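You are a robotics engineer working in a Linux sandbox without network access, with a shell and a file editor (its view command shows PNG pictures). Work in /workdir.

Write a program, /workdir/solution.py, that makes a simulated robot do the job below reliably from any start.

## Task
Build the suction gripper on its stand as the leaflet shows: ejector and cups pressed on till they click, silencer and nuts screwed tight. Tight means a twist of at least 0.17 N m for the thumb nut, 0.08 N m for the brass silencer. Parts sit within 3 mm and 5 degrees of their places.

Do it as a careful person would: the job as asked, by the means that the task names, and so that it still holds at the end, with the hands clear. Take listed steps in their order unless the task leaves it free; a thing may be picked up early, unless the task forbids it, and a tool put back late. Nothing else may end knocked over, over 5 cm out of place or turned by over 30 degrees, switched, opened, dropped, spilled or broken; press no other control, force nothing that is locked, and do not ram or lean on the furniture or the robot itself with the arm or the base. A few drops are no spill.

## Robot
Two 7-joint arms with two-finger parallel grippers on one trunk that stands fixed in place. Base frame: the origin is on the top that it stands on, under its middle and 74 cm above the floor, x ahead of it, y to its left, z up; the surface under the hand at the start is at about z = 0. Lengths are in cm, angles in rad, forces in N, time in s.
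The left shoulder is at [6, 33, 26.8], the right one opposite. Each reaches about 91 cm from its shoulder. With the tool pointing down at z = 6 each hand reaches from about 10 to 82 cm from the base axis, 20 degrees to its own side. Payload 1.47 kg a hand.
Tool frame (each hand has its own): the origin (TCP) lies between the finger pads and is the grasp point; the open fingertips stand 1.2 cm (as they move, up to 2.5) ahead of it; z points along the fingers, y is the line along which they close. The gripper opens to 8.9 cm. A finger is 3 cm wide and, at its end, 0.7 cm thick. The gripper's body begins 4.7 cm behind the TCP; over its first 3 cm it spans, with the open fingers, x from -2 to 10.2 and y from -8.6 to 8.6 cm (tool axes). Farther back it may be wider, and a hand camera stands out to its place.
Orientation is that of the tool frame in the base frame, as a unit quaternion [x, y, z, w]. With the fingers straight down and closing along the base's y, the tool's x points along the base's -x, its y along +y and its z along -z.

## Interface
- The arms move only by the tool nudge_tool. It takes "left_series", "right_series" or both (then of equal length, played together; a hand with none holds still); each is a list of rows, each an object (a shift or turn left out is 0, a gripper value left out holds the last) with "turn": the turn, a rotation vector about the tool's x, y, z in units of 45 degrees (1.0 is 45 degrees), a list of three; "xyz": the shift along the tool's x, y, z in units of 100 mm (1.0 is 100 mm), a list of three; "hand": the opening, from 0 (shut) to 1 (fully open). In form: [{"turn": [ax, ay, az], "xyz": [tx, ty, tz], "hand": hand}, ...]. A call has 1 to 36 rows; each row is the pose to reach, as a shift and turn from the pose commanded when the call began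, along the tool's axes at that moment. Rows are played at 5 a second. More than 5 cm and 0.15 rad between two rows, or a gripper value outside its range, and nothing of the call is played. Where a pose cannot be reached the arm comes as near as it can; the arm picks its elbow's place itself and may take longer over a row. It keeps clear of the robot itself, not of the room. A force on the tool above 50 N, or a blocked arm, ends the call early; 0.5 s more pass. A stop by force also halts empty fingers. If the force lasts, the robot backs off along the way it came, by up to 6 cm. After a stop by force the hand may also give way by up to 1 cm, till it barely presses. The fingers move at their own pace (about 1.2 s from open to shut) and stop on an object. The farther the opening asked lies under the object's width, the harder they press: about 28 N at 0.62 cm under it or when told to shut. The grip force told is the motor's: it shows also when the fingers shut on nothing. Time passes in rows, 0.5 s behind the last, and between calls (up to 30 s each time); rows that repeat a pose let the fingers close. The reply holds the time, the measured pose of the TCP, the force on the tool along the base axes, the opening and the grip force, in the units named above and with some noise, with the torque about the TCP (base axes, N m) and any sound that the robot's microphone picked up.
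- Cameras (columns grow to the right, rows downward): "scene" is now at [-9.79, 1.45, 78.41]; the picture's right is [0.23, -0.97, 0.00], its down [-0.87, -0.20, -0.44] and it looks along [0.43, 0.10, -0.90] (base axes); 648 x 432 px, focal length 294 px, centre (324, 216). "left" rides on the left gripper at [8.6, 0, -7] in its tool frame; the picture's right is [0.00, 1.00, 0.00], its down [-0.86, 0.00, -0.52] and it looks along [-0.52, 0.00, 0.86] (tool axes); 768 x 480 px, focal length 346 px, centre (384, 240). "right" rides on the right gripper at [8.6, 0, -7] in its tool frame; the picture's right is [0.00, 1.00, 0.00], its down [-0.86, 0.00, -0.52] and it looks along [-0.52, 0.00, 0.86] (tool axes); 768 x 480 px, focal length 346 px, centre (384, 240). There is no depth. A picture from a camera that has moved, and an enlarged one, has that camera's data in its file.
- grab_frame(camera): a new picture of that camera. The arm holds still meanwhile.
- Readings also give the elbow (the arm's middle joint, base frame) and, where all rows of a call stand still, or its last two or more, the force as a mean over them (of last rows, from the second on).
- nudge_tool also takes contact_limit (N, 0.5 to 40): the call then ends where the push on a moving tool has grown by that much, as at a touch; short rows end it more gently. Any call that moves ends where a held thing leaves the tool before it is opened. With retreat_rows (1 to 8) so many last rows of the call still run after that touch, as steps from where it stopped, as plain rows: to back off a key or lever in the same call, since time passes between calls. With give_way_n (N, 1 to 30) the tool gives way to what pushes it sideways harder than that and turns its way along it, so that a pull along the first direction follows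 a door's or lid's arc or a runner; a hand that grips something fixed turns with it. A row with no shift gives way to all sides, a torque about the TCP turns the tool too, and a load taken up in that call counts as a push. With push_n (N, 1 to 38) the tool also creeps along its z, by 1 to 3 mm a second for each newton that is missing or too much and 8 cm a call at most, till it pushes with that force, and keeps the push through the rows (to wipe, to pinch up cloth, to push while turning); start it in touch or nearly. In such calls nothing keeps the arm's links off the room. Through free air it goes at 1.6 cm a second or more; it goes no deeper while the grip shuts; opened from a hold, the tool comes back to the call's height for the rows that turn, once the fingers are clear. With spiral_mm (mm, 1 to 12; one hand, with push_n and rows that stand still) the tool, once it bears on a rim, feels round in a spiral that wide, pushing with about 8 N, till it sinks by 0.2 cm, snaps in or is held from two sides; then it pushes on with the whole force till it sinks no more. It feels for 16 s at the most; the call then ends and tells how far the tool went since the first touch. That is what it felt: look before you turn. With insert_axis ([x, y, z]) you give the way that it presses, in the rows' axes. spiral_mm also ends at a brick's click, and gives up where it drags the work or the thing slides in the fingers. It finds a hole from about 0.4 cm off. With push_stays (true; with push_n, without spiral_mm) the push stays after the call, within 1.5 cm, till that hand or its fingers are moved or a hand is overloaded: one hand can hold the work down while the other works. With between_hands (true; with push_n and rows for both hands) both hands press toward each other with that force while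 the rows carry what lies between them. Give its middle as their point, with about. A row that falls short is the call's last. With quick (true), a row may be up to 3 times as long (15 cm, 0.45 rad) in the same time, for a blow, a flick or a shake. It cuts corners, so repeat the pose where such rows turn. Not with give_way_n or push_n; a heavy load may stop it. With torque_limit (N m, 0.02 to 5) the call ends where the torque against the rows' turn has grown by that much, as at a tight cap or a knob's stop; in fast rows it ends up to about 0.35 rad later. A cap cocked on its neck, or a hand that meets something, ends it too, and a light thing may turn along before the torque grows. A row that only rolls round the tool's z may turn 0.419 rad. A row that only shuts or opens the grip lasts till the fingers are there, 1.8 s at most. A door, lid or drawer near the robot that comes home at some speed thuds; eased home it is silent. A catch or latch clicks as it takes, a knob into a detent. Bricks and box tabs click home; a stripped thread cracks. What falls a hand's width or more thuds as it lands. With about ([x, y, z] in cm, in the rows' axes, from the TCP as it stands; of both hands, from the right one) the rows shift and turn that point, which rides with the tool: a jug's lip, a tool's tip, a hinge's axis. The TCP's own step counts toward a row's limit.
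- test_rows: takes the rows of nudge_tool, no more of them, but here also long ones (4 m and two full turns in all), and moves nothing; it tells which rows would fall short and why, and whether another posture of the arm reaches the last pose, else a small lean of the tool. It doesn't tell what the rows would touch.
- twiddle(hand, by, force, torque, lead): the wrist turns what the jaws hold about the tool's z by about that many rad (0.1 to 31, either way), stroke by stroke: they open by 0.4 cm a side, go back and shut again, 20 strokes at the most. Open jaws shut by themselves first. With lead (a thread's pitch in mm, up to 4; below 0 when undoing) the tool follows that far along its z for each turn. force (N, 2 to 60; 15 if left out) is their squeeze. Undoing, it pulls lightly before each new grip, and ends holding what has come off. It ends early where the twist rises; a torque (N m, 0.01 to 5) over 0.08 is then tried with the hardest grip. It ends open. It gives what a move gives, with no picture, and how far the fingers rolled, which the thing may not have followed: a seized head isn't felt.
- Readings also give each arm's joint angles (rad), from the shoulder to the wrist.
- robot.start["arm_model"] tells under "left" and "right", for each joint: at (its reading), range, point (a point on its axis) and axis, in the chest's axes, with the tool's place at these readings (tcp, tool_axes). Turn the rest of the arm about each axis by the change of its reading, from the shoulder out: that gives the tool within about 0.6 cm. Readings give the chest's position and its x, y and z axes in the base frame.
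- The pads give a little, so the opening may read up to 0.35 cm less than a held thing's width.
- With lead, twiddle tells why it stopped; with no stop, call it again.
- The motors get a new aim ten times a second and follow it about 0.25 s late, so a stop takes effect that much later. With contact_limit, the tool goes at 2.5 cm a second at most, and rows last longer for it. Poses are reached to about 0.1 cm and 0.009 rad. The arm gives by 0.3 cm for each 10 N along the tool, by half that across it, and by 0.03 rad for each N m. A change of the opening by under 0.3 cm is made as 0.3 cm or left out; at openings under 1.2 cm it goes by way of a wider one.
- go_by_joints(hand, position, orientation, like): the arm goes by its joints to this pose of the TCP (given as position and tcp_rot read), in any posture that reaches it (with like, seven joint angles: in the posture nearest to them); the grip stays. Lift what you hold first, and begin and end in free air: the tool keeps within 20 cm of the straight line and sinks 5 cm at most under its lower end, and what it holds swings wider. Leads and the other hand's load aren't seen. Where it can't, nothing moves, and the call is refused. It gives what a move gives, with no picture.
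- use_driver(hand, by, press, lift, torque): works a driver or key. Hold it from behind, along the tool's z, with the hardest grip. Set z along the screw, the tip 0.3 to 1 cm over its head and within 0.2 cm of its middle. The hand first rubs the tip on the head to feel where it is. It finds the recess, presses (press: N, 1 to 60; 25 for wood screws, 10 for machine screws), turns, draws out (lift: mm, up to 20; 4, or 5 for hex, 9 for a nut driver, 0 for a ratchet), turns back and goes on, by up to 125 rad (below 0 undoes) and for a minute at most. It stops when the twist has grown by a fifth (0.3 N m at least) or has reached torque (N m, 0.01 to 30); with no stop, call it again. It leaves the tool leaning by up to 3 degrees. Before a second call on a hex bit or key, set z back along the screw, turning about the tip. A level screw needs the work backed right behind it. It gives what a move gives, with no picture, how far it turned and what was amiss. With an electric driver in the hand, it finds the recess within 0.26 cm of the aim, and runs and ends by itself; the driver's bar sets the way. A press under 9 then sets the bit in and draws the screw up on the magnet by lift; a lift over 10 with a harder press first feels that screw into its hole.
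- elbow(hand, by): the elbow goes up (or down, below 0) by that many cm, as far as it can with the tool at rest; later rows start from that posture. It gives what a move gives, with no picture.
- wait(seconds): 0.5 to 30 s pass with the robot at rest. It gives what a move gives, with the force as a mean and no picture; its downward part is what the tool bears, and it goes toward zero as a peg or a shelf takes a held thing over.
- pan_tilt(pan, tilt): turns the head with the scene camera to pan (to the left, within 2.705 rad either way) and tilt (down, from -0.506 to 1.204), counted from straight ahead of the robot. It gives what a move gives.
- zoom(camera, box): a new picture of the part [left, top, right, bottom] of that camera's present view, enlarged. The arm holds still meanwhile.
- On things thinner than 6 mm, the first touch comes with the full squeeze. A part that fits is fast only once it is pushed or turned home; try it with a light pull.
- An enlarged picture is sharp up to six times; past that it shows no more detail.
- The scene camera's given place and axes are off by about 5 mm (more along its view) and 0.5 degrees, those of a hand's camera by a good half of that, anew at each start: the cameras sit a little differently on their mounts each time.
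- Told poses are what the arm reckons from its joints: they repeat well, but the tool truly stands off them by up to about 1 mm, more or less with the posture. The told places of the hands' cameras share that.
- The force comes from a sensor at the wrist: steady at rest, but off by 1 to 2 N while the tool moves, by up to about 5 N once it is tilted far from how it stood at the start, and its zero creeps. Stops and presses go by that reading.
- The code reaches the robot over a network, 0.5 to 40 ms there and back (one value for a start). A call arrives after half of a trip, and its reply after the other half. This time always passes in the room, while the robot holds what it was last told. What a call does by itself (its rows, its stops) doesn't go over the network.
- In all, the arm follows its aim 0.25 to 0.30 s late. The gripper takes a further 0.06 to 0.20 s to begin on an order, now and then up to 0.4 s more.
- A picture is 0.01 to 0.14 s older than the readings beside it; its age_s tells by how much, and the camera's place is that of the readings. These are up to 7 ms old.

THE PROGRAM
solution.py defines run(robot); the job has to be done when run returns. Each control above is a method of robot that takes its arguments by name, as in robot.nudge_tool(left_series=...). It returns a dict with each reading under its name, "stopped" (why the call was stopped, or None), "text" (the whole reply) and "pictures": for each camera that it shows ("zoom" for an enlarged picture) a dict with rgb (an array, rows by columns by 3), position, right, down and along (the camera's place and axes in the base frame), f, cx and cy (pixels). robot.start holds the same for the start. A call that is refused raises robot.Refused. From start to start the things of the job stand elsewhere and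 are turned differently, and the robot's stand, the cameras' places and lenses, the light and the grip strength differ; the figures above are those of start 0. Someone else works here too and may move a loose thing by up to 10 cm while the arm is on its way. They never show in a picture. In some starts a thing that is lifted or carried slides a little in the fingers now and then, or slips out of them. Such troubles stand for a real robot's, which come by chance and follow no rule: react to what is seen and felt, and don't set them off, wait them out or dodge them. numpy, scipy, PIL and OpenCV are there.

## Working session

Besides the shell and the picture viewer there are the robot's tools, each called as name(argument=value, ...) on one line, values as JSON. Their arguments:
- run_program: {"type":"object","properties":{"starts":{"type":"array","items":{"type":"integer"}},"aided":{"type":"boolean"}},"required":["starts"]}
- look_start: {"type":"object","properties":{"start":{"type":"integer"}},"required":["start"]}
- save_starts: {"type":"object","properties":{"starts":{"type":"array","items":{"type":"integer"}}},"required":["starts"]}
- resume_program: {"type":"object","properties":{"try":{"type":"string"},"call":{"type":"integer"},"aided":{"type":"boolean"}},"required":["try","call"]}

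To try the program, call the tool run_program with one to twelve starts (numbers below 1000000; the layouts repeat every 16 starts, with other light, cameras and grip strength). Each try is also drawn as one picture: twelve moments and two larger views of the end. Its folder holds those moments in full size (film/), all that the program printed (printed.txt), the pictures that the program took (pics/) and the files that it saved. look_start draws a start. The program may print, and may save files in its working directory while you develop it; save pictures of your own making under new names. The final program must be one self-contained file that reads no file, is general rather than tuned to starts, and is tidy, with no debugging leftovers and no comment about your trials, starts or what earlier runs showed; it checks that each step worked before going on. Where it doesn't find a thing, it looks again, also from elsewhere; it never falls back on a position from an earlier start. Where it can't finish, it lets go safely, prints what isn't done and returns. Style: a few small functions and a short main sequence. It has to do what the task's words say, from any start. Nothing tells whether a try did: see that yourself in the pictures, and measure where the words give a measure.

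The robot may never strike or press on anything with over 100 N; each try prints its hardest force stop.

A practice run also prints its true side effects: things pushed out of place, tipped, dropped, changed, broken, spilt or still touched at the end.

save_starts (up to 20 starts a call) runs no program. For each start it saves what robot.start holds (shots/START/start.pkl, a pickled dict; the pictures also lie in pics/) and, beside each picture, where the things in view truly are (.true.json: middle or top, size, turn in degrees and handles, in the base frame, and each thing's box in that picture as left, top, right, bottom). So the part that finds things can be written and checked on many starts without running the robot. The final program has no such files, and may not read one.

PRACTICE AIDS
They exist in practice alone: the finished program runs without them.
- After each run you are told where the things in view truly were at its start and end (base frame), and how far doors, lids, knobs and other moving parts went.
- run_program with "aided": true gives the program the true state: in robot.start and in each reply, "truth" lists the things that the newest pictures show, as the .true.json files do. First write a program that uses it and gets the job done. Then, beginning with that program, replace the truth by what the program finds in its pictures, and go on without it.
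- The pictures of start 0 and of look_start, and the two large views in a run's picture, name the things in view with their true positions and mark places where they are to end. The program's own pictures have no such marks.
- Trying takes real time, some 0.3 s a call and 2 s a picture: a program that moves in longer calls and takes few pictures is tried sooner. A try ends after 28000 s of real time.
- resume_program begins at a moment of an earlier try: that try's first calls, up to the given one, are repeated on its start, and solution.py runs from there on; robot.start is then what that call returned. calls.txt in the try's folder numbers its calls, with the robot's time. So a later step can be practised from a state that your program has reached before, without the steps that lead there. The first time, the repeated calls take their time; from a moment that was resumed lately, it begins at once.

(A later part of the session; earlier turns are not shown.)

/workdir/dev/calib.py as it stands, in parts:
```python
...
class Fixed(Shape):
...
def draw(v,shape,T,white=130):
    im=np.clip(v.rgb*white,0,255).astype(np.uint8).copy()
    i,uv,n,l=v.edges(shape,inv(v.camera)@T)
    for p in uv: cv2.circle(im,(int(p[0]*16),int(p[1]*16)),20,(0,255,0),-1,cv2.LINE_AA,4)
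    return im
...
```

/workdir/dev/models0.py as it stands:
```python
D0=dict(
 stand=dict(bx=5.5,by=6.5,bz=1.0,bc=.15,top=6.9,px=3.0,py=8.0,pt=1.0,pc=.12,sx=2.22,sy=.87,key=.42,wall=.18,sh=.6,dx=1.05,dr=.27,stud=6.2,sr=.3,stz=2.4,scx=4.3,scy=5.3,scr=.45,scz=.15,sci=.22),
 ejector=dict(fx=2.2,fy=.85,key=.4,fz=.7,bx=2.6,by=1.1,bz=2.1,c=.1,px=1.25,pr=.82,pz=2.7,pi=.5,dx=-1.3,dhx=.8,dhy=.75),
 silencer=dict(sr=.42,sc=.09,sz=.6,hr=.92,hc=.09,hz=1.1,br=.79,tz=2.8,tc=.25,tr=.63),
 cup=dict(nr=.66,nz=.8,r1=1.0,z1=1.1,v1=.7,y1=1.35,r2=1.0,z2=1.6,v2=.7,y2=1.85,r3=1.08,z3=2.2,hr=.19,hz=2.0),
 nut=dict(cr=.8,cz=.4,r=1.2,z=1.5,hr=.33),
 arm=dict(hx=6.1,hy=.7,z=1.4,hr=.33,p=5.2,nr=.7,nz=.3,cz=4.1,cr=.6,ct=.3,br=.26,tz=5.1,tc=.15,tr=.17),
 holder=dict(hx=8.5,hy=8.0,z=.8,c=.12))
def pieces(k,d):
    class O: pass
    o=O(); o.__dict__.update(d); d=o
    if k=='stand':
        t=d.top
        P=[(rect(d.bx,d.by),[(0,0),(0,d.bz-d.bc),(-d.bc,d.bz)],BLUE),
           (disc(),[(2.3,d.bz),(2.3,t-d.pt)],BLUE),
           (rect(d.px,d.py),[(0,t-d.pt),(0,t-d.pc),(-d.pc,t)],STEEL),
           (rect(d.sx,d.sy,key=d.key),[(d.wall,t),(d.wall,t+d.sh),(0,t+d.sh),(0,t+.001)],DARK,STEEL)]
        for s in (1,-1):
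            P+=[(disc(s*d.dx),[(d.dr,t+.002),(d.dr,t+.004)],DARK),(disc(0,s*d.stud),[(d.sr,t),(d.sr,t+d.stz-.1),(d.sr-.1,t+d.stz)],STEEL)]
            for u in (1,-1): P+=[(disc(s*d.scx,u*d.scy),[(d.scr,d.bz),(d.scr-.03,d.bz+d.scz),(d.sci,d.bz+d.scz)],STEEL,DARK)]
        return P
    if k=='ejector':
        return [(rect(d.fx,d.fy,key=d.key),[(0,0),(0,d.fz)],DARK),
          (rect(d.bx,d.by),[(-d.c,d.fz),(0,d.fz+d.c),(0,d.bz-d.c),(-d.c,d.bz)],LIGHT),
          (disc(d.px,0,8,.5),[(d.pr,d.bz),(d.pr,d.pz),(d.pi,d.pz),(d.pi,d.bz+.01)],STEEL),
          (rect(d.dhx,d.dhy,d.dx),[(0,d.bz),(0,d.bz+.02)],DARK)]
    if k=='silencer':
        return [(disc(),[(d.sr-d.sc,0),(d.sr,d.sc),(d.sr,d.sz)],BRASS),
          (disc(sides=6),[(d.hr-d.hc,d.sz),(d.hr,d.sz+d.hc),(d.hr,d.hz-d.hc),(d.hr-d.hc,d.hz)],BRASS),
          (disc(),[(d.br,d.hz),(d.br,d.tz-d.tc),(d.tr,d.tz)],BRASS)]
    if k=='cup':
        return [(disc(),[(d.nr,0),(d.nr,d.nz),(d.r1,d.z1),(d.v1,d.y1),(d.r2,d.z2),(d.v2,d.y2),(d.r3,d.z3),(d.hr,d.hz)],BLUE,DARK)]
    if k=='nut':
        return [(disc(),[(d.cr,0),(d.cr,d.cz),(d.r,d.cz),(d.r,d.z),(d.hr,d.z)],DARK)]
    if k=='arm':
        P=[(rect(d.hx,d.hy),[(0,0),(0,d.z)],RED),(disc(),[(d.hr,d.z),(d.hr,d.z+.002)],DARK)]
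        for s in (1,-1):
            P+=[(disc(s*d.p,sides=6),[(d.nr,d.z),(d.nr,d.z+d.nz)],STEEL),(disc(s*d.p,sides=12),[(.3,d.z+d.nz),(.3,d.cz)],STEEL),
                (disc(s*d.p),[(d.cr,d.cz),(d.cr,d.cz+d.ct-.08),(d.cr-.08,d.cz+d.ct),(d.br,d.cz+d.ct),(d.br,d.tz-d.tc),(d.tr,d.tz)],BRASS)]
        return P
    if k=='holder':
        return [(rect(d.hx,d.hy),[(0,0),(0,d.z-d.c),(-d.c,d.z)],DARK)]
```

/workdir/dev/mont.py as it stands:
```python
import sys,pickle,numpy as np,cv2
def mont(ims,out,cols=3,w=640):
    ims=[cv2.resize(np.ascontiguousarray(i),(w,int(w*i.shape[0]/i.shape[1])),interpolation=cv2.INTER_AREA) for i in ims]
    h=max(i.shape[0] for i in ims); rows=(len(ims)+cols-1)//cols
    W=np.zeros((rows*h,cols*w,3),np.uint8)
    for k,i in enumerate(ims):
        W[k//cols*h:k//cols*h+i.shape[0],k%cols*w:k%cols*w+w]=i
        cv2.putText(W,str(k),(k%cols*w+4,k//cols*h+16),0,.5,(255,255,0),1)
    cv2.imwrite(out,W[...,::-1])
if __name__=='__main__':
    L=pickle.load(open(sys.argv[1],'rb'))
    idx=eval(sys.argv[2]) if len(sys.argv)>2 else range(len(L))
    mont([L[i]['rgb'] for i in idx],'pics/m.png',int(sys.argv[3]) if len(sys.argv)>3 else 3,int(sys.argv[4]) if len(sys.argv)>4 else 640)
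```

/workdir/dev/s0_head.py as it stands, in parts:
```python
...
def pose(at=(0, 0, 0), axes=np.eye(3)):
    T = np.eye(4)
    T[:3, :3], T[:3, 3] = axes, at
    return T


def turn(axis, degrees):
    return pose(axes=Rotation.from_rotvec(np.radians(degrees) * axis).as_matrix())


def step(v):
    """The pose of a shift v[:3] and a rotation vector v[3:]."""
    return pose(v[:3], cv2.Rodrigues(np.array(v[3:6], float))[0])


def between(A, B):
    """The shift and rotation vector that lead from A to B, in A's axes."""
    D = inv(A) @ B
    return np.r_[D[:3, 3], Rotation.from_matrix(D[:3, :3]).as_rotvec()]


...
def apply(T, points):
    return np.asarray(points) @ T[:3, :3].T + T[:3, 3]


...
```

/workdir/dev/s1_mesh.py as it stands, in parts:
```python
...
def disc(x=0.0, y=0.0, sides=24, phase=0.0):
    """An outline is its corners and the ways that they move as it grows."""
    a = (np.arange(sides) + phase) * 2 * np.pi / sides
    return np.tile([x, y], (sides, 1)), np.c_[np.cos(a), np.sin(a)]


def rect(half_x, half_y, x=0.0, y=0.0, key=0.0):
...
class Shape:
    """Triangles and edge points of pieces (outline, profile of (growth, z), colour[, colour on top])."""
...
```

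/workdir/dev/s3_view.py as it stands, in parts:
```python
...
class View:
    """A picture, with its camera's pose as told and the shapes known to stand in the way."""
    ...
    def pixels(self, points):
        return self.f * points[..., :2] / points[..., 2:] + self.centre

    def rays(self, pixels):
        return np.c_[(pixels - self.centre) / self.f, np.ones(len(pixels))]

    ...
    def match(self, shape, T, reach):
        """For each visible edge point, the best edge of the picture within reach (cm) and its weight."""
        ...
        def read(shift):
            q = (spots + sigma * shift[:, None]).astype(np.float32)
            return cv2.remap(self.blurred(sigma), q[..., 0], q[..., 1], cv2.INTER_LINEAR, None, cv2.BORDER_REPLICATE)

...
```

View /workdir/pics/m.png

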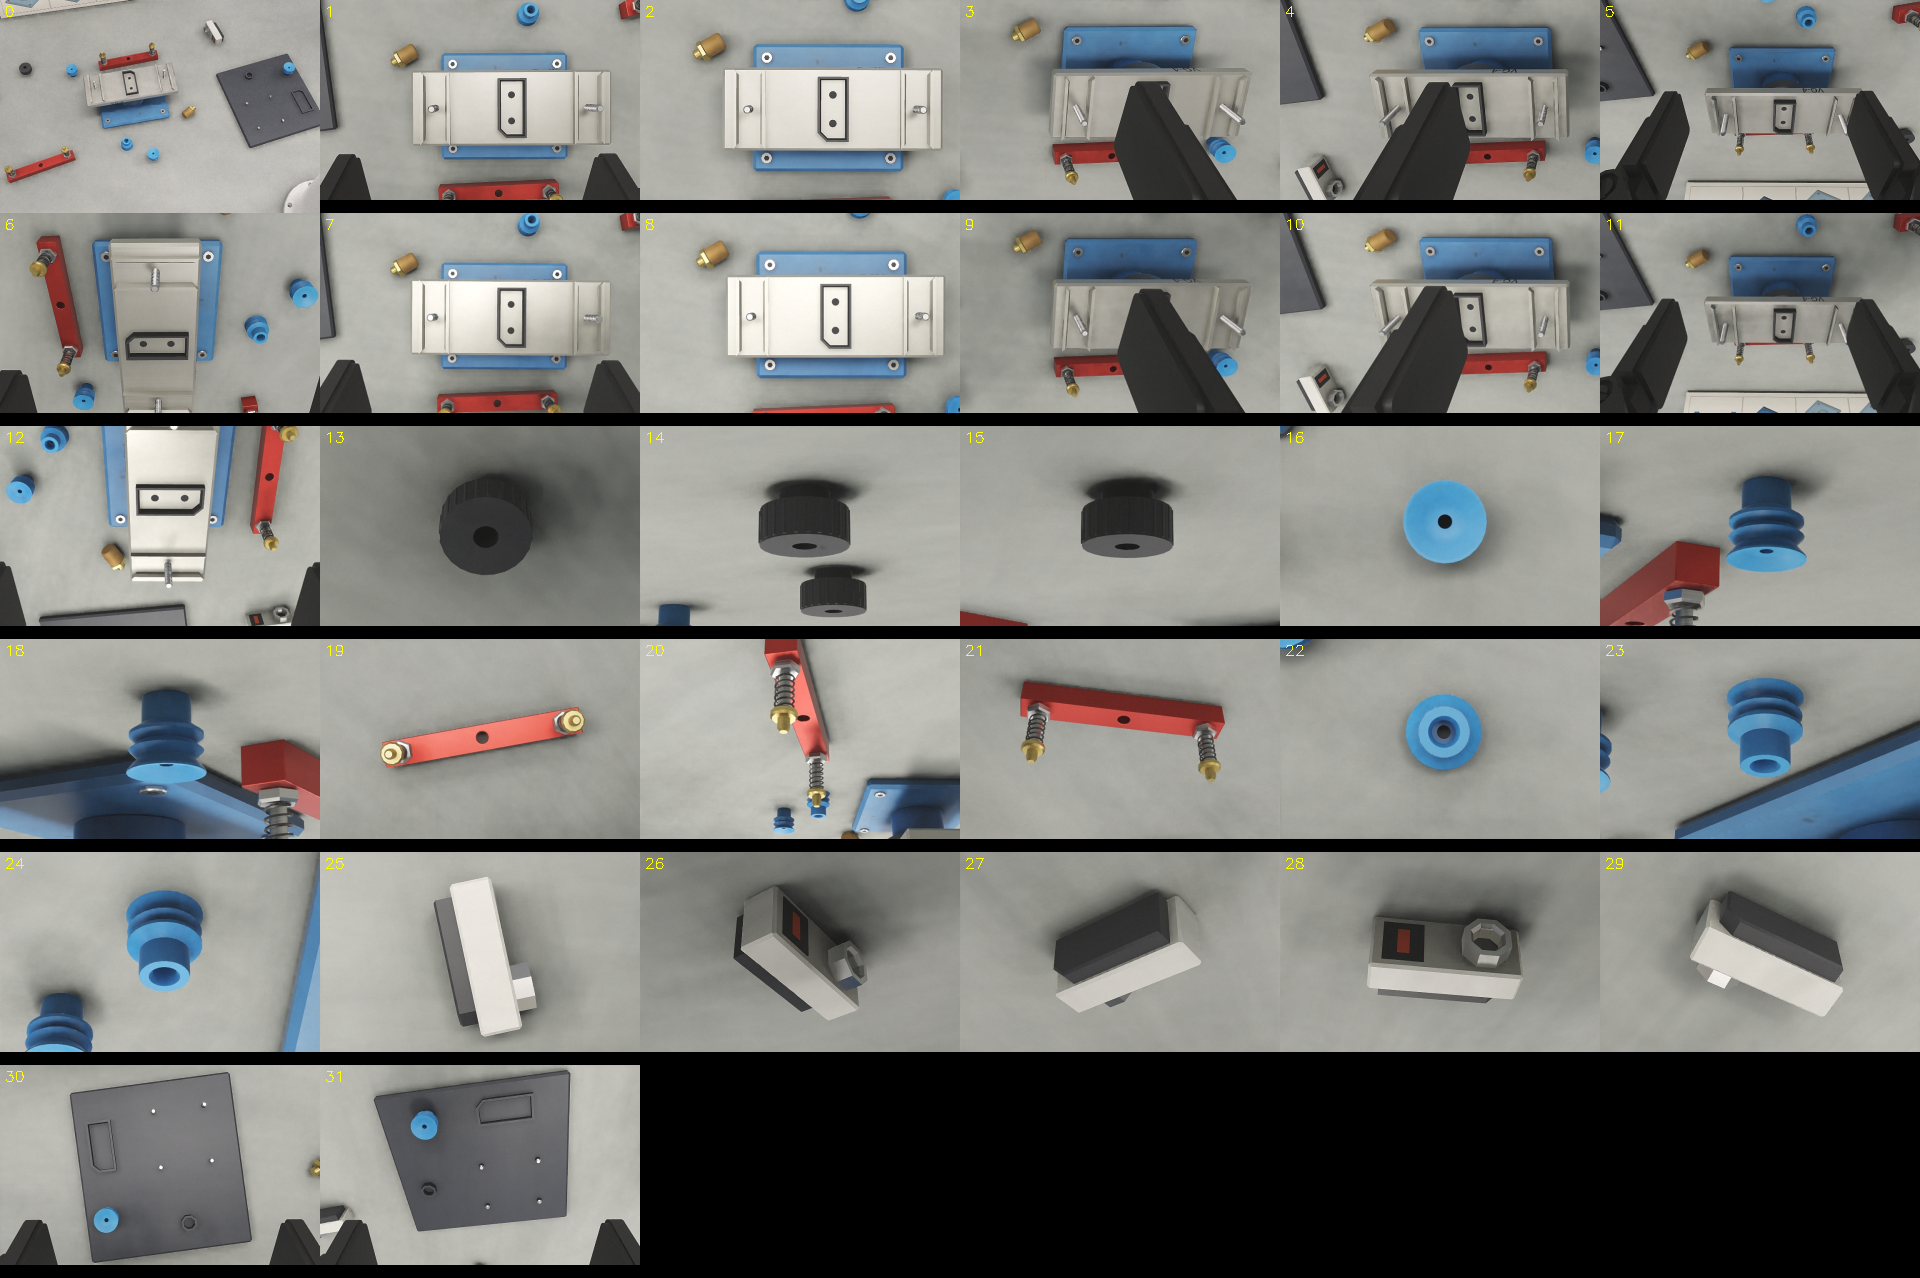

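```bash
cd /workdir; cat >> dev/calib.py <<'E'
def bundle2(k,d,T,views,cams,M,free,reaches,sp=.15,ps=(1,1,1,.2,.2,.2),ds=.1,ms=(.3,.005),vs=(.05,.002),dist=False,quiet=False):
    d=dict(d); M=dict(M); names=sorted(set(cams)); E=[np.eye(4) for v in views]; k1=0
    for reach in reaches:
        S=Fixed(pieces(k,d),sp)
        cam=lambda j:views[j].told@M[cams[j]]@E[j]
        mt=[v.match(S,inv(cam(j))@T,reach) for j,v in enumerate(views)]
        def one(j,S,T,Mj,Ej,k1):
            v,m=views[j],mt[j]; p=apply(inv(v.told@Mj@Ej)@T,S.points[m[0]]); q=p.copy(); q[:,:2]*=1+k1*((p[:,:2]/p[:,2:])**2).sum(1,keepdims=True)
            return ((v.pixels(q)-m[1])*m[2]).sum(1)*p[:,2]/v.f
        n=len(views); e=1e-4; I=e*np.eye(6)
        rs=[one(j,S,T,M[cams[j]],E[j],k1) for j in range(n)]; r=np.concatenate(rs)
        al=lambda S,T,k1:(np.concatenate([one(j,S,T,M[cams[j]],E[j],k1) for j in range(n)])-r)/e
        J=[al(S,T@step(x),k1) for x in I]
        for c in names: J+=[np.concatenate([(one(j,S,T,M[c]@step(x),E[j],k1)-rs[j])/e if cams[j]==c else 0*rs[j] for j in range(n)]) for x in I]
        for i in range(n): J+=[np.concatenate([(one(j,S,T,M[cams[j]],E[j]@step(x),k1)-rs[j])/e if j==i else 0*rs[j] for j in range(n)]) for x in I]
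        J+=[al(Fixed(pieces(k,{**d,f:d[f]+e}),sp,S.counts),T,k1) for f in free]+[al(S,T,k1+e)]
        J=np.array(J).T; w0=np.concatenate([m[3]*m[4] for m in mt]); c=np.zeros(J.shape[1])
        spread=np.r_[ps,([ms[0]]*3+[ms[1]]*3)*len(names),([vs[0]]*3+[vs[1]]*3)*n,[ds]*len(free),.05 if dist else 1e-7]
        x0=np.r_[np.zeros(6+6*len(names)),np.concatenate([between(np.eye(4),x) for x in E]),np.zeros(len(free)+1)]
        for width in reach*np.array([1,.5,.3,.25]):
            near=1/(1+((r+J@c)/width)**2); W=J.T*w0*near**2/width**2
            c=-np.linalg.solve(W@J+np.diag(spread**-2.),W@r+x0/spread**2)
        T=T@step(c[:6]); o=6
        for nm in names: M[nm]=M[nm]@step(c[o:o+6]); o+=6
        for j in range(n): E[j]=E[j]@step(c[o:o+6]); o+=6
        for f,x in zip(free,c[o:]): d[f]+=x
        k1+=c[-1]
    for j,v in enumerate(views): v.camera=cam(j)
    print(k,'share',round((w0*near).sum()/sum(m[3].sum() for m in mt),2),'med',np.median(np.abs(r+J@c)[w0>0]).round(4),'T',between(np.eye(4),T).round(3),'k1',round(k1,4))
    if not quiet:
        for nm in names: print(' M',nm,between(np.eye(4),M[nm])*[1,1,1,100,100,100])
        print(' view offsets at object',[ (apply(v.told@M[cams[j]]@inv(v.camera),apply(T,S.middle))-apply(T,S.middle)).round(2).tolist() for j,v in enumerate(views)])
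    if free: print({f:round(float(d[f]),3) for f in free})
    return d,T,M
E
cat > dev/c2.py <<'E'
from calib import *
L=pickle.load(open('runs/007_start1/log.pkl','rb'))
d,_,_=pickle.load(open('dev/stand.pkl','rb'))
d={k:v*.983 for k,v in d.items()}; d.update(bz=1.0,bc=.2,scz=.1,bx=5.4,by=6.4)
idx=[1,2,3,4,5,6,7,8,9,10,11,12]
V=[View(L[i],130) for i in idx]; cams=[L[i]['hand'] for i in idx]
v=V[1]; r=v.rays(np.array([[(832-640)*2.4,109*2.4]]))[0]@v.camera[:3,:3].T; P=v.camera[:3,3]+r*(6.2-v.camera[2,3])/r[2]; print(P)
T=pose((P[0],P[1],0)); M={'left':np.eye(4),'right':np.eye(4)}
d,T,M=bundle2('stand',d,T,V,cams,M,[],[.8,.8,.6,.6,.4,.4,.3,.3,.2,.2,.1,.1],sp=.3)
d,T,M=bundle2('stand',d,T,V,cams,M,list(d),[.2,.2,.15,.15,.1,.1,.07,.05,.05,.04,.04],sp=.3,ps=(1,1,1e-5,.1,.1,.1),ds=.1,dist=True)
pickle.dump((d,T,M),open('dev/stand1.pkl','wb'))
S=Shape(pieces('stand',d),.25)
mont([draw(V[i],S,T) for i in (0,3,4,5,7,11)],'pics/m.png',3,640)
E
python3 dev/c2.py
```

```text
[35.033 -4.886  6.2  ]
stand share 0.45 med 0.0126 T [34.942 -5.011  0.249  0.001  0.002 -0.001] k1 -0.0
 M left [-0.034  0.086 -0.195 -0.55  -0.276 -0.251]
 M right [-0.204 -0.15  -0.259 -0.161  0.089  0.255]
 view offsets at object [[0.01, 0.01, -0.02], [0.01, 0.02, -0.01], [-0.01, -0.04, -0.0], [-0.03, 0.02, 0.01], [-0.05, 0.0, -0.04], [0.02, 0.08, 0.03], [0.03, -0.03, -0.01], [-0.02, 0.01, -0.0], [0.01, -0.07, -0.0], [0.05, 0.04, 0.05], [-0.03, -0.03, -0.02], [0.09, 0.02, -0.06]]
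stand share 0.39 med 0.008 T [34.964 -5.023  0.249  0.     0.001 -0.002] k1 0.0
 M left [-0.049  0.053 -0.083 -0.508 -0.234 -0.152]
 M right [-0.215 -0.136 -0.154  0.062  0.092  0.343]
 view offsets at object [[-0.04, 0.02, 0.02], [-0.09, 0.02, 0.01], [0.0, -0.02, -0.0], [-0.04, -0.01, -0.0], [0.0, -0.0, -0.01], [0.02, 0.13, 0.07], [-0.02, -0.02, 0.01], [-0.08, 0.03, 0.0], [0.01, -0.05, 0.03], [0.07, 0.01, 0.02], [0.01, -0.03, 0.01], [0.08, -0.01, -0.04]]
{'bx': 5.501, 'by': 6.504, 'bz': 0.711, 'bc': 0.294, 'top': 5.932, 'px': 3.204, 'py': 8.504, 'pt': 0.999, 'pc': 0.198, 'sx': 2.231, 'sy': 0.937, 'key': 0.527, 'wall': 0.239, 'sh': 0.592, 'dx': 1.101, 'dr': 0.281, 'stud': 6.403, 'sr': 0.295, 'stz': 2.497, 'scx': 4.3, 'scy': 5.304, 'scr': 0.472, 'scz': 0.202, 'sci': 0.216}
```

View /workdir/pics/m.png

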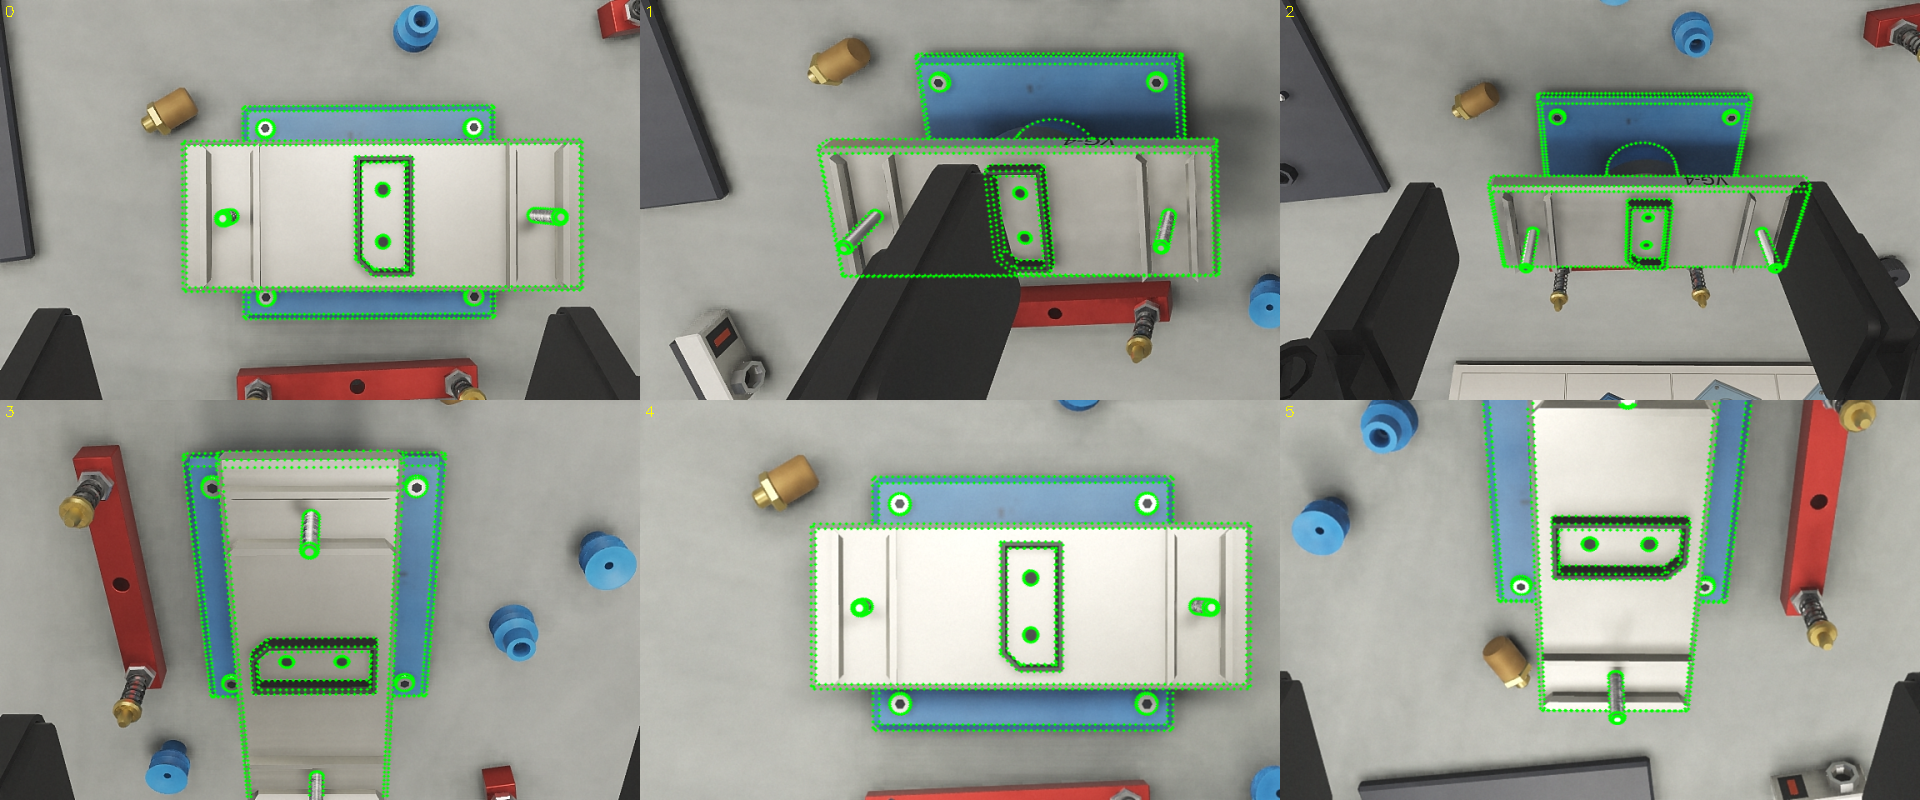

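```bash
cd /workdir; python3 - <<'E'
s=open('dev/models0.py').read()
s=s.replace("stand=dict(bx=5.5,by=6.5,bz=1.0,bc=.15,top=6.9,px=3.0,py=8.0,pt=1.0,pc=.12,sx=2.22,sy=.87,key=.42,wall=.18,sh=.6,dx=1.05,dr=.27,stud=6.2,sr=.3,stz=2.4,scx=4.3,scy=5.3,scr=.45,scz=.15,sci=.22)","stand=dict(bx=5.5,by=6.5,bz=1.0,bc=.3,top=6.2,px=3.2,py=8.5,pt=1.2,pc=.2,sx=2.235,sy=.935,key=.52,wall=.24,sh=.6,dx=1.1,dr=.28,stud=6.4,sr=.3,stz=2.5,scx=4.3,scy=5.3,scr=.48,scz=.15,sci=.22)")
s=s.replace("[(0,0),(0,d.bz-d.bc),(-d.bc,d.bz)]","[(-d.bc,0),(0,d.bc),(0,d.bz-d.bc),(-d.bc,d.bz)]").replace("[(0,t-d.pt),(0,t-d.pc)","[(-d.pc,t-d.pt),(0,t-d.pt+d.pc),(0,t-d.pc)")
s=s.replace("cup=dict(nr=.66,nz=.8,r1=1.0,z1=1.1,v1=.7,y1=1.35,r2=1.0,z2=1.6,v2=.7,y2=1.85,r3=1.08,z3=2.2,hr=.19,hz=2.0)","cup=dict(br=.35,bz=.3,nr=.66,nz=.85,r1=1.0,z1=1.1,v1=.75,y1=1.35,r2=1.0,z2=1.6,v2=.75,y2=1.85,r3=1.08,z3=2.2,hr=.19,hz=2.0)").replace("[(d.nr,0),(d.nr,d.nz)","[(d.br-.1,d.bz),(d.br,0),(d.nr,0),(d.nr,d.nz)")
s=s.replace("fy=.85,key=.4,fz=.7","fy=.9,key=.5,fz=.7").replace("dx=-1.3,dhx=.8,dhy=.75","dx=-1.5,dhx=.7,dhy=.85").replace("px=1.25,pr=.82","px=1.3,pr=.85")
s=s.replace("cr=.8,cz=.4","cr=.7,cz=.5")
open('dev/models0.py','w').write(s)
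E
cat > dev/c3.py <<'E'
from calib import *
L=pickle.load(open('runs/007_start1/log.pkl','rb')); K=pickle.load(open('runs/004_start0/log.pkl','rb')); J=pickle.load(open('runs/005_start0/log.pkl','rb'))
_,T,M=pickle.load(open('dev/stand1.pkl','rb')); T[2,3]=0
idx=range(1,13); V=[View(L[i],130) for i in idx]; cams=[L[i]['hand'] for i in idx]
_,T,M=bundle2('stand',D0['stand'],T,V,cams,M,[],[.2,.15,.1,.07,.05,.04],sp=.3)
_,T0,M0=pickle.load(open('dev/stand.pkl','rb'))
V=[View(J[i],130) for i in range(15)]
_,T0,M0=bundle2('stand',D0['stand'],T0,V,['right']*15,{'right':M0@pose((0,0,.4))},[],[.3,.2,.15,.1,.07,.05,.04],sp=.3)
pickle.dump((T,M,T0,M0),open('dev/mounts.pkl','wb'))
ims=[]
def go(k,T,pics,M,show,fix=()):
    V=[View(p,130) for p in pics]; cams=[p['hand'] for p in pics]; d=D0[k]; sp=.1
    T=T@inv(pose(Shape(pieces(k,d),1).middle))
    d,T,_=bundle2(k,d,T,V,cams,M,[],[.3,.3,.2,.2,.1,.1],sp=sp,ms=(1e-5,1e-6),quiet=True)
    d,T,_=bundle2(k,d,T,V,cams,M,[f for f in d if f not in fix],[.15,.15,.1,.1,.07,.05,.05,.03,.03],sp=sp,ms=(1e-5,1e-6),quiet=True,ds=.05,vs=(.04,.001))
    S=Shape(pieces(k,d),.1); ims.extend(draw(V[i],S,T) for i in show)
go('nut',pose((40,22.4,.75)),L[13:16],M,[1])
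go('cup',pose((43,5.8,1.1)),L[16:19],M,[1])
go('cup',pose((25.5,-2.5,1.1))@turn(X,180),L[22:25],M,[2])
go('arm',pose((24,13.3,2.55))@turn(Z,-80),L[19:22],M,[1,2])
go('ejector',pose((47.1,-24.4,1.1))@turn(Z,-23+37)@turn(X,-90),L[25:30],M,[1,2,3])
go('silencer',pose((25,-22.9,.8))@turn(Z,144)@turn(X,90),K[0:4],M0,[2])
mont(ims,'pics/m.png',3,640)
E
python3 dev/c3.py
```

```text
stand share 0.38 med 0.0086 T [34.975 -5.023  0.154  0.     0.001 -0.002] k1 0.0
 M left [-0.037  0.126 -0.224 -0.473 -0.258 -0.136]
 M right [-0.216 -0.08  -0.297  0.033  0.101  0.375]
 view offsets at object [[0.01, 0.01, 0.0], [-0.03, 0.02, 0.01], [0.0, -0.03, -0.0], [-0.04, -0.01, -0.02], [-0.04, -0.01, -0.04], [0.0, 0.1, 0.06], [0.03, -0.01, -0.0], [-0.03, 0.03, -0.0], [0.01, -0.06, 0.02], [0.06, 0.02, 0.01], [-0.03, -0.03, -0.01], [0.07, 0.02, -0.04]]
stand share 0.45 med 0.0062 T [25.056 15.026  0.001 -0.    -0.001 -0.   ] k1 -0.0
 M right [ 0.209 -0.505 -0.299 -0.051  0.396  0.683]
 view offsets at object [[-0.03, -0.02, -0.02], [0.01, 0.01, -0.03], [0.0, 0.0, 0.01], [-0.03, 0.02, 0.04], [-0.04, 0.02, -0.0], [-0.01, 0.01, -0.01], [0.0, -0.02, -0.03], [0.02, -0.0, 0.01], [0.03, 0.02, 0.02], [0.01, 0.03, -0.03], [0.02, 0.02, -0.03], [0.02, 0.02, -0.02], [0.06, 0.0, 0.05], [0.02, 0.01, 0.04], [0.01, 0.01, 0.02]]
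nut share 0.63 med 0.0071 T [40.068 22.387  0.035 -0.001 -0.002 -0.035] k1 0.0
nut share 0.52 med 0.0039 T [40.066 22.391  0.016  0.003  0.001 -0.071] k1 0.0
{'cr': 0.692, 'cz': 0.509, 'r': 1.21, 'z': 1.513, 'hr': 0.33}
cup share 0.4 med 0.0252 T [43.062  5.793  0.028 -0.014  0.016  0.008] k1 0.0
cup share 0.57 med 0.0023 T [43.072  5.775  0.014  0.002  0.001  0.013] k1 -0.0
{'br': 0.35, 'bz': 0.3, 'nr': 0.693, 'nz': 0.928, 'r1': 1.05, 'z1': 1.046, 'v1': 0.807, 'y1': 1.349, 'r2': 1.053, 'z2': 1.546, 'v2': 0.804, 'y2': 1.8, 'r3': 1.113, 'z3': 2.204, 'hr': 0.19, 'hz': 2.0}
cup share 0.46 med 0.0211 T [25.468 -2.474  2.226  3.123  0.008  0.019] k1 0.0
cup share 0.65 med 0.0025 T [25.494 -2.547  2.171 -3.141  0.007  0.002] k1 -0.0
{'br': 0.427, 'bz': 0.328, 'nr': 0.687, 'nz': 0.818, 'r1': 1.059, 'z1': 1.061, 'v1': 0.721, 'y1': 1.357, 'r2': 1.057, 'z2': 1.568, 'v2': 0.706, 'y2': 1.782, 'r3': 1.106, 'z3': 2.162, 'hr': 0.19, 'hz': 2.0}
arm share 0.32 med 0.0248 T [24.013 13.198 -0.073 -0.019  0.018 -1.39 ] k1 0.0
arm share 0.35 med 0.0067 T [24.113 13.233 -0.001  0.001  0.001 -1.39 ] k1 -0.0
{'hx': 6.103, 'hy': 0.783, 'z': 1.382, 'hr': 0.362, 'p': 5.197, 'nr': 0.681, 'nz': 0.293, 'cz': 4.022, 'cr': 0.602, 'ct': 0.277, 'br': 0.25, 'tz': 5.057, 'tc': 0.149, 'tr': 0.204}
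ejector share 0.54 med 0.0061 T [ 47.312 -25.752   1.217  -1.561  -0.161   0.162] k1 0.0
ejector share 0.5 med 0.0026 T [ 47.31  -25.717   1.201  -1.564  -0.161   0.162] k1 -0.0
{'fx': 2.208, 'fy': 0.823, 'key': 0.418, 'fz': 0.65, 'bx': 2.605, 'by': 1.107, 'bz': 2.06, 'c': 0.102, 'px': 1.304, 'pr': 0.862, 'pz': 2.71, 'pi': 0.517, 'dx': -1.499, 'dhx': 0.706, 'dhy': 0.82}
silencer share 0.56 med 0.0076 T [ 24.213 -23.981   0.799   0.593   1.853   1.879] k1 0.0
silencer share 0.56 med 0.0024 T [ 24.22  -23.99    0.752   0.602   1.864   1.866] k1 0.0
{'sr': 0.443, 'sc': 0.099, 'sz': 0.602, 'hr': 0.925, 'hc': 0.098, 'hz': 1.105, 'br': 0.801, 'tz': 2.811, 'tc': 0.202, 'tr': 0.682}
```

View /workdir/pics/m.png

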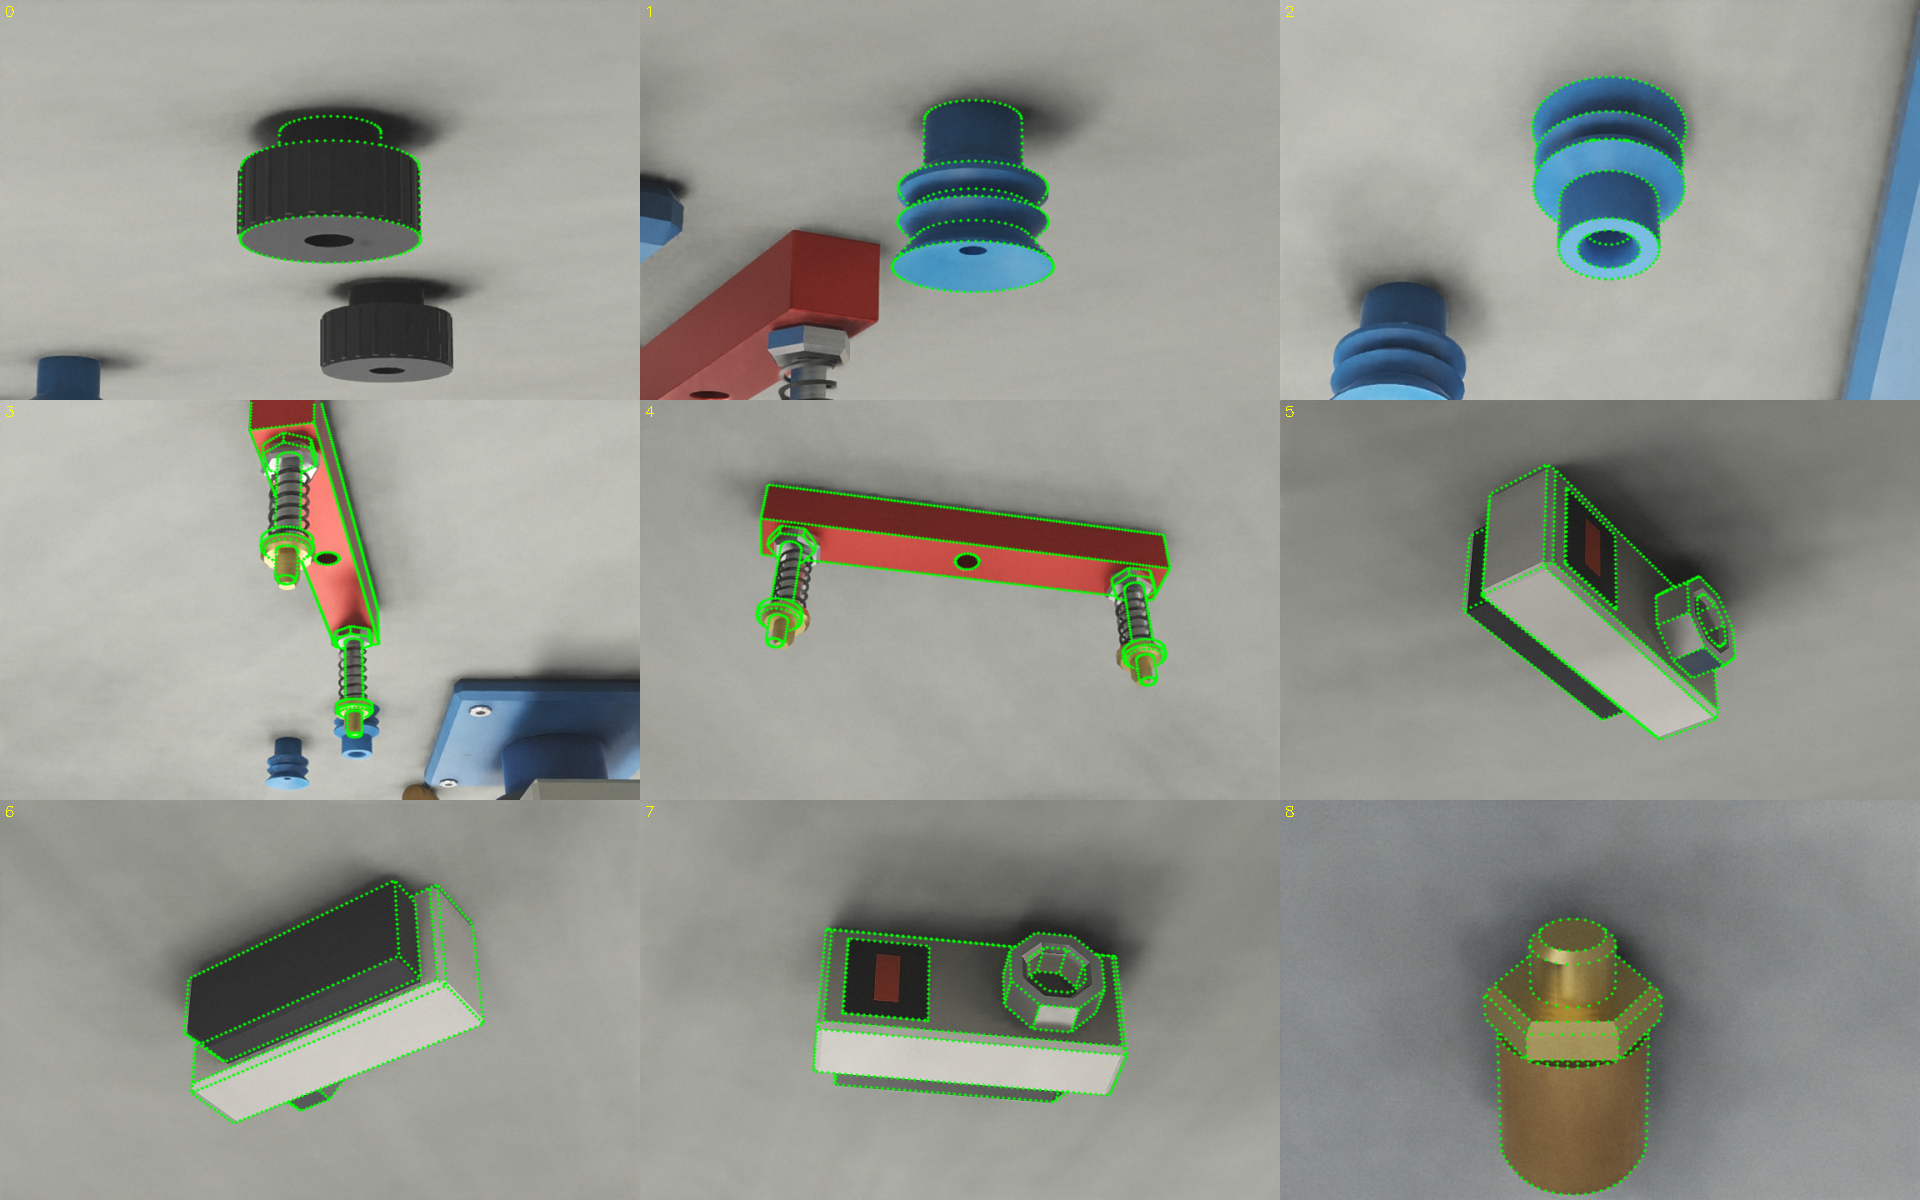

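```bash
cd /workdir; python3 - <<'E'
s=open('dev/models0.py').read()
s=s.replace("[(0,0),(0,d.fz)],DARK","[(-d.fc,0),(0,d.fc),(0,d.fz)],DARK").replace("fz=.7,","fz=.62,fc=.08,").replace("bz=2.1,","bz=2.05,pj=.65,pk=.13,").replace("(d.pi,d.pz),","(d.pj,d.pz),(d.pi,d.pz-d.pk),")
s=s.replace("hy=.7,z=1.4,hr=.33","hy=.79,z=1.4,hr=.36").replace("cz=4.1,","cz=4.2,").replace("nz=.3,","nz=.4,").replace("[(d.cr,d.cz),","[(d.cr-.08,d.cz),(d.cr,d.cz+.08),")
s=s.replace("(d.r,d.z),(d.hr,d.z)]","(d.r,d.z),(d.hr,d.z),(d.hr,d.z-.5)]").replace("(d.hr,d.hz)],BLUE","(d.hr,d.hz),(d.hr,d.hz-.3)],BLUE")
s=s.replace("holder=dict(hx=8.5,hy=8.0,z=.8,c=.12)","holder=dict(hx=8.5,hy=8.0,z=.8,c=.15,rx=5.7,ry=2.1,ro=.75,ri=.52,rz=.6,nx=-2.7,ny=-5.5,nhx=2.3,nhy=1.0,nz=.35,p1x=-5.5,p2x=0,p1y=0,p2y=5.0,pr=.22,pz=.3)")
s=s.replace("(-d.c,d.z)],DARK)]\n","(-d.c,d.z)],DARK),(disc(d.rx,d.ry,8,.5),[(d.ro,d.z),(d.ro,d.z+d.rz),(d.ri,d.z+d.rz),(d.ri,d.z+.01)],DARK),(rect(d.nhx,d.nhy,d.nx,d.ny,.55),[(.2,d.z),(.2,d.z+d.nz),(0,d.z+d.nz),(0,d.z+.01)],DARK)]+[(disc(x,y,12),[(d.pr,d.z),(d.pr,d.z+d.pz)],STEEL) for x in (d.p1x,d.p2x) for y in (d.p1y,d.p2y)]\n")
open('dev/models0.py','w').write(s)
E
cat > dev/c4.py <<'E'
from calib import *
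L=pickle.load(open('runs/007_start1/log.pkl','rb')); K=pickle.load(open('runs/004_start0/log.pkl','rb')); J=pickle.load(open('runs/005_start0/log.pkl','rb'))
T,M,T0,M0=pickle.load(open('dev/mounts.pkl','rb'))
ims=[]
def go(k,T,pics,M,show,fix=(),r0=[.3,.3,.2,.2,.1,.1],r1=[.15,.15,.1,.1,.07,.05,.05,.03,.03]):
    V=[View(p,130) for p in pics]; cams=[p['hand'] for p in pics]; d=D0[k]; sp=.1
    T=T@inv(pose(Shape(pieces(k,d),1).middle))
    d,T,_=bundle2(k,d,T,V,cams,M,[],r0,sp=sp,ms=(1e-5,1e-6),quiet=True)
    d,T,_=bundle2(k,d,T,V,cams,M,[f for f in d if f not in fix],r1,sp=sp,ms=(1e-5,1e-6),quiet=True,ds=.05,vs=(.04,.001))
    S=Shape(pieces(k,d),.2); ims.extend(draw(V[i],S,T) for i in show)
go('cup',pose((43,5.8,1.1)),L[16:19],M,[])
go('cup',pose((32,-13,1.9)),K[5:8],M0,[])
go('arm',pose((24.1,13.25,2.55))@turn(Z,-80),L[19:22],M,[1])
go('arm',pose((37.7,8.7,2.55))@turn(Z,-42),J[24:32],M0,[5,4])
go('ejector',pose((47.1,-24.4,1.1))@turn(Z,-23+37)@turn(X,-90),L[25:30],M,[3])
go('ejector',pose((13.1,5.8,1.1))@turn(Z,-81)@turn(X,-90),K[8:12],M0,[])
go('holder',pose((27,-7.5,.7)),J[15:24],M0,[0,3],r1=[.4,.4,.3,.3,.2,.2,.15,.1,.1,.05,.05])
mont(ims,'pics/m.png',3,640)
E
python3 dev/c4.py
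```

```text
cup share 0.39 med 0.0268 T [43.061  5.767  0.022 -0.019  0.019  0.001] k1 0.0
cup share 0.59 med 0.0024 T [43.071  5.774  0.013  0.002  0.001  0.011] k1 -0.0
{'br': 0.35, 'bz': 0.3, 'nr': 0.693, 'nz': 0.928, 'r1': 1.051, 'z1': 1.046, 'v1': 0.807, 'y1': 1.35, 'r2': 1.052, 'z2': 1.546, 'v2': 0.804, 'y2': 1.8, 'r3': 1.113, 'z3': 2.204, 'hr': 0.19, 'hz': 1.955}
cup share 0.48 med 0.0208 T [ 32.002 -12.978   0.912   0.005  -0.003  -0.007] k1 0.0
cup share 0.67 med 0.002 T [ 32.036 -12.968   0.87    0.     -0.005  -0.021] k1 0.0
{'br': 0.35, 'bz': 0.3, 'nr': 0.694, 'nz': 0.85, 'r1': 1.06, 'z1': 1.144, 'v1': 0.753, 'y1': 1.347, 'r2': 1.059, 'z2': 1.541, 'v2': 0.74, 'y2': 1.861, 'r3': 1.105, 'z3': 2.193, 'hr': 0.193, 'hz': 1.941}
arm share 0.46 med 0.0117 T [24.104 13.214 -0.046  0.002  0.001 -1.39 ] k1 -0.0
arm share 0.33 med 0.0068 T [24.112 13.221 -0.008  0.     0.002 -1.39 ] k1 -0.0
{'hx': 6.104, 'hy': 0.782, 'z': 1.384, 'hr': 0.362, 'p': 5.19, 'nr': 0.696, 'nz': 0.437, 'cz': 4.152, 'cr': 0.607, 'ct': 0.33, 'br': 0.271, 'tz': 5.078, 'tc': 0.116, 'tr': 0.178}
arm share 0.45 med 0.0139 T [37.807  8.747 -0.097  0.014 -0.007 -0.734] k1 -0.0
arm share 0.29 med 0.0099 T [37.802  8.743 -0.097  0.008 -0.003 -0.733] k1 -0.0
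{'hx': 6.103, 'hy': 0.798, 'z': 1.375, 'hr': 0.372, 'p': 5.2, 'nr': 0.683, 'nz': 0.418, 'cz': 4.187, 'cr': 0.58, 'ct': 0.287, 'br': 0.287, 'tz': 5.12, 'tc': 0.164, 'tr': 0.169}
ejector share 0.61 med 0.0079 T [ 47.305 -25.71    1.235  -1.567  -0.162   0.161] k1 0.0
ejector share 0.58 med 0.0022 T [ 47.311 -25.718   1.202  -1.564  -0.161   0.162] k1 -0.0
{'fx': 2.206, 'fy': 0.906, 'key': 0.501, 'fz': 0.65, 'fc': 0.082, 'bx': 2.605, 'by': 1.106, 'bz': 2.06, 'pj': 0.639, 'pk': 0.14, 'c': 0.102, 'px': 1.303, 'pr': 0.862, 'pz': 2.71, 'pi': 0.525, 'dx': -1.499, 'dhx': 0.706, 'dhy': 0.82}
ejector share 0.53 med 0.011 T [11.836  5.607  1.151 -1.271  1.111 -1.098] k1 -0.0
ejector share 0.53 med 0.0037 T [11.89   5.601  1.166 -1.27   1.106 -1.105] k1 -0.0
{'fx': 2.174, 'fy': 0.985, 'key': 0.457, 'fz': 0.587, 'fc': 0.004, 'bx': 2.594, 'by': 1.001, 'bz': 1.999, 'pj': 0.802, 'pk': 0.169, 'c': 0.0, 'px': 1.292, 'pr': 0.866, 'pz': 2.647, 'pi': 0.488, 'dx': -1.504, 'dhx': 0.737, 'dhy': 0.812}
holder share 0.44 med 0.0199 T [27.062 -7.49  -0.061  0.01   0.     0.001] k1 -0.0
holder share 0.46 med 0.0082 T [27.03  -7.47   0.267  0.001 -0.001  0.001] k1 -0.0
{'hx': 8.466, 'hy': 7.976, 'z': 0.41, 'c': -0.0, 'rx': 5.688, 'ry': 2.035, 'ro': 0.624, 'ri': 0.602, 'rz': 0.593, 'nx': -2.765, 'ny': -5.573, 'nhx': 2.233, 'nhy': 1.012, 'nz': 0.217, 'p1x': -5.531, 'p2x': 0.006, 'p1y': -0.003, 'p2y': 5.039, 'pr': 0.174, 'pz': 0.433}
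```

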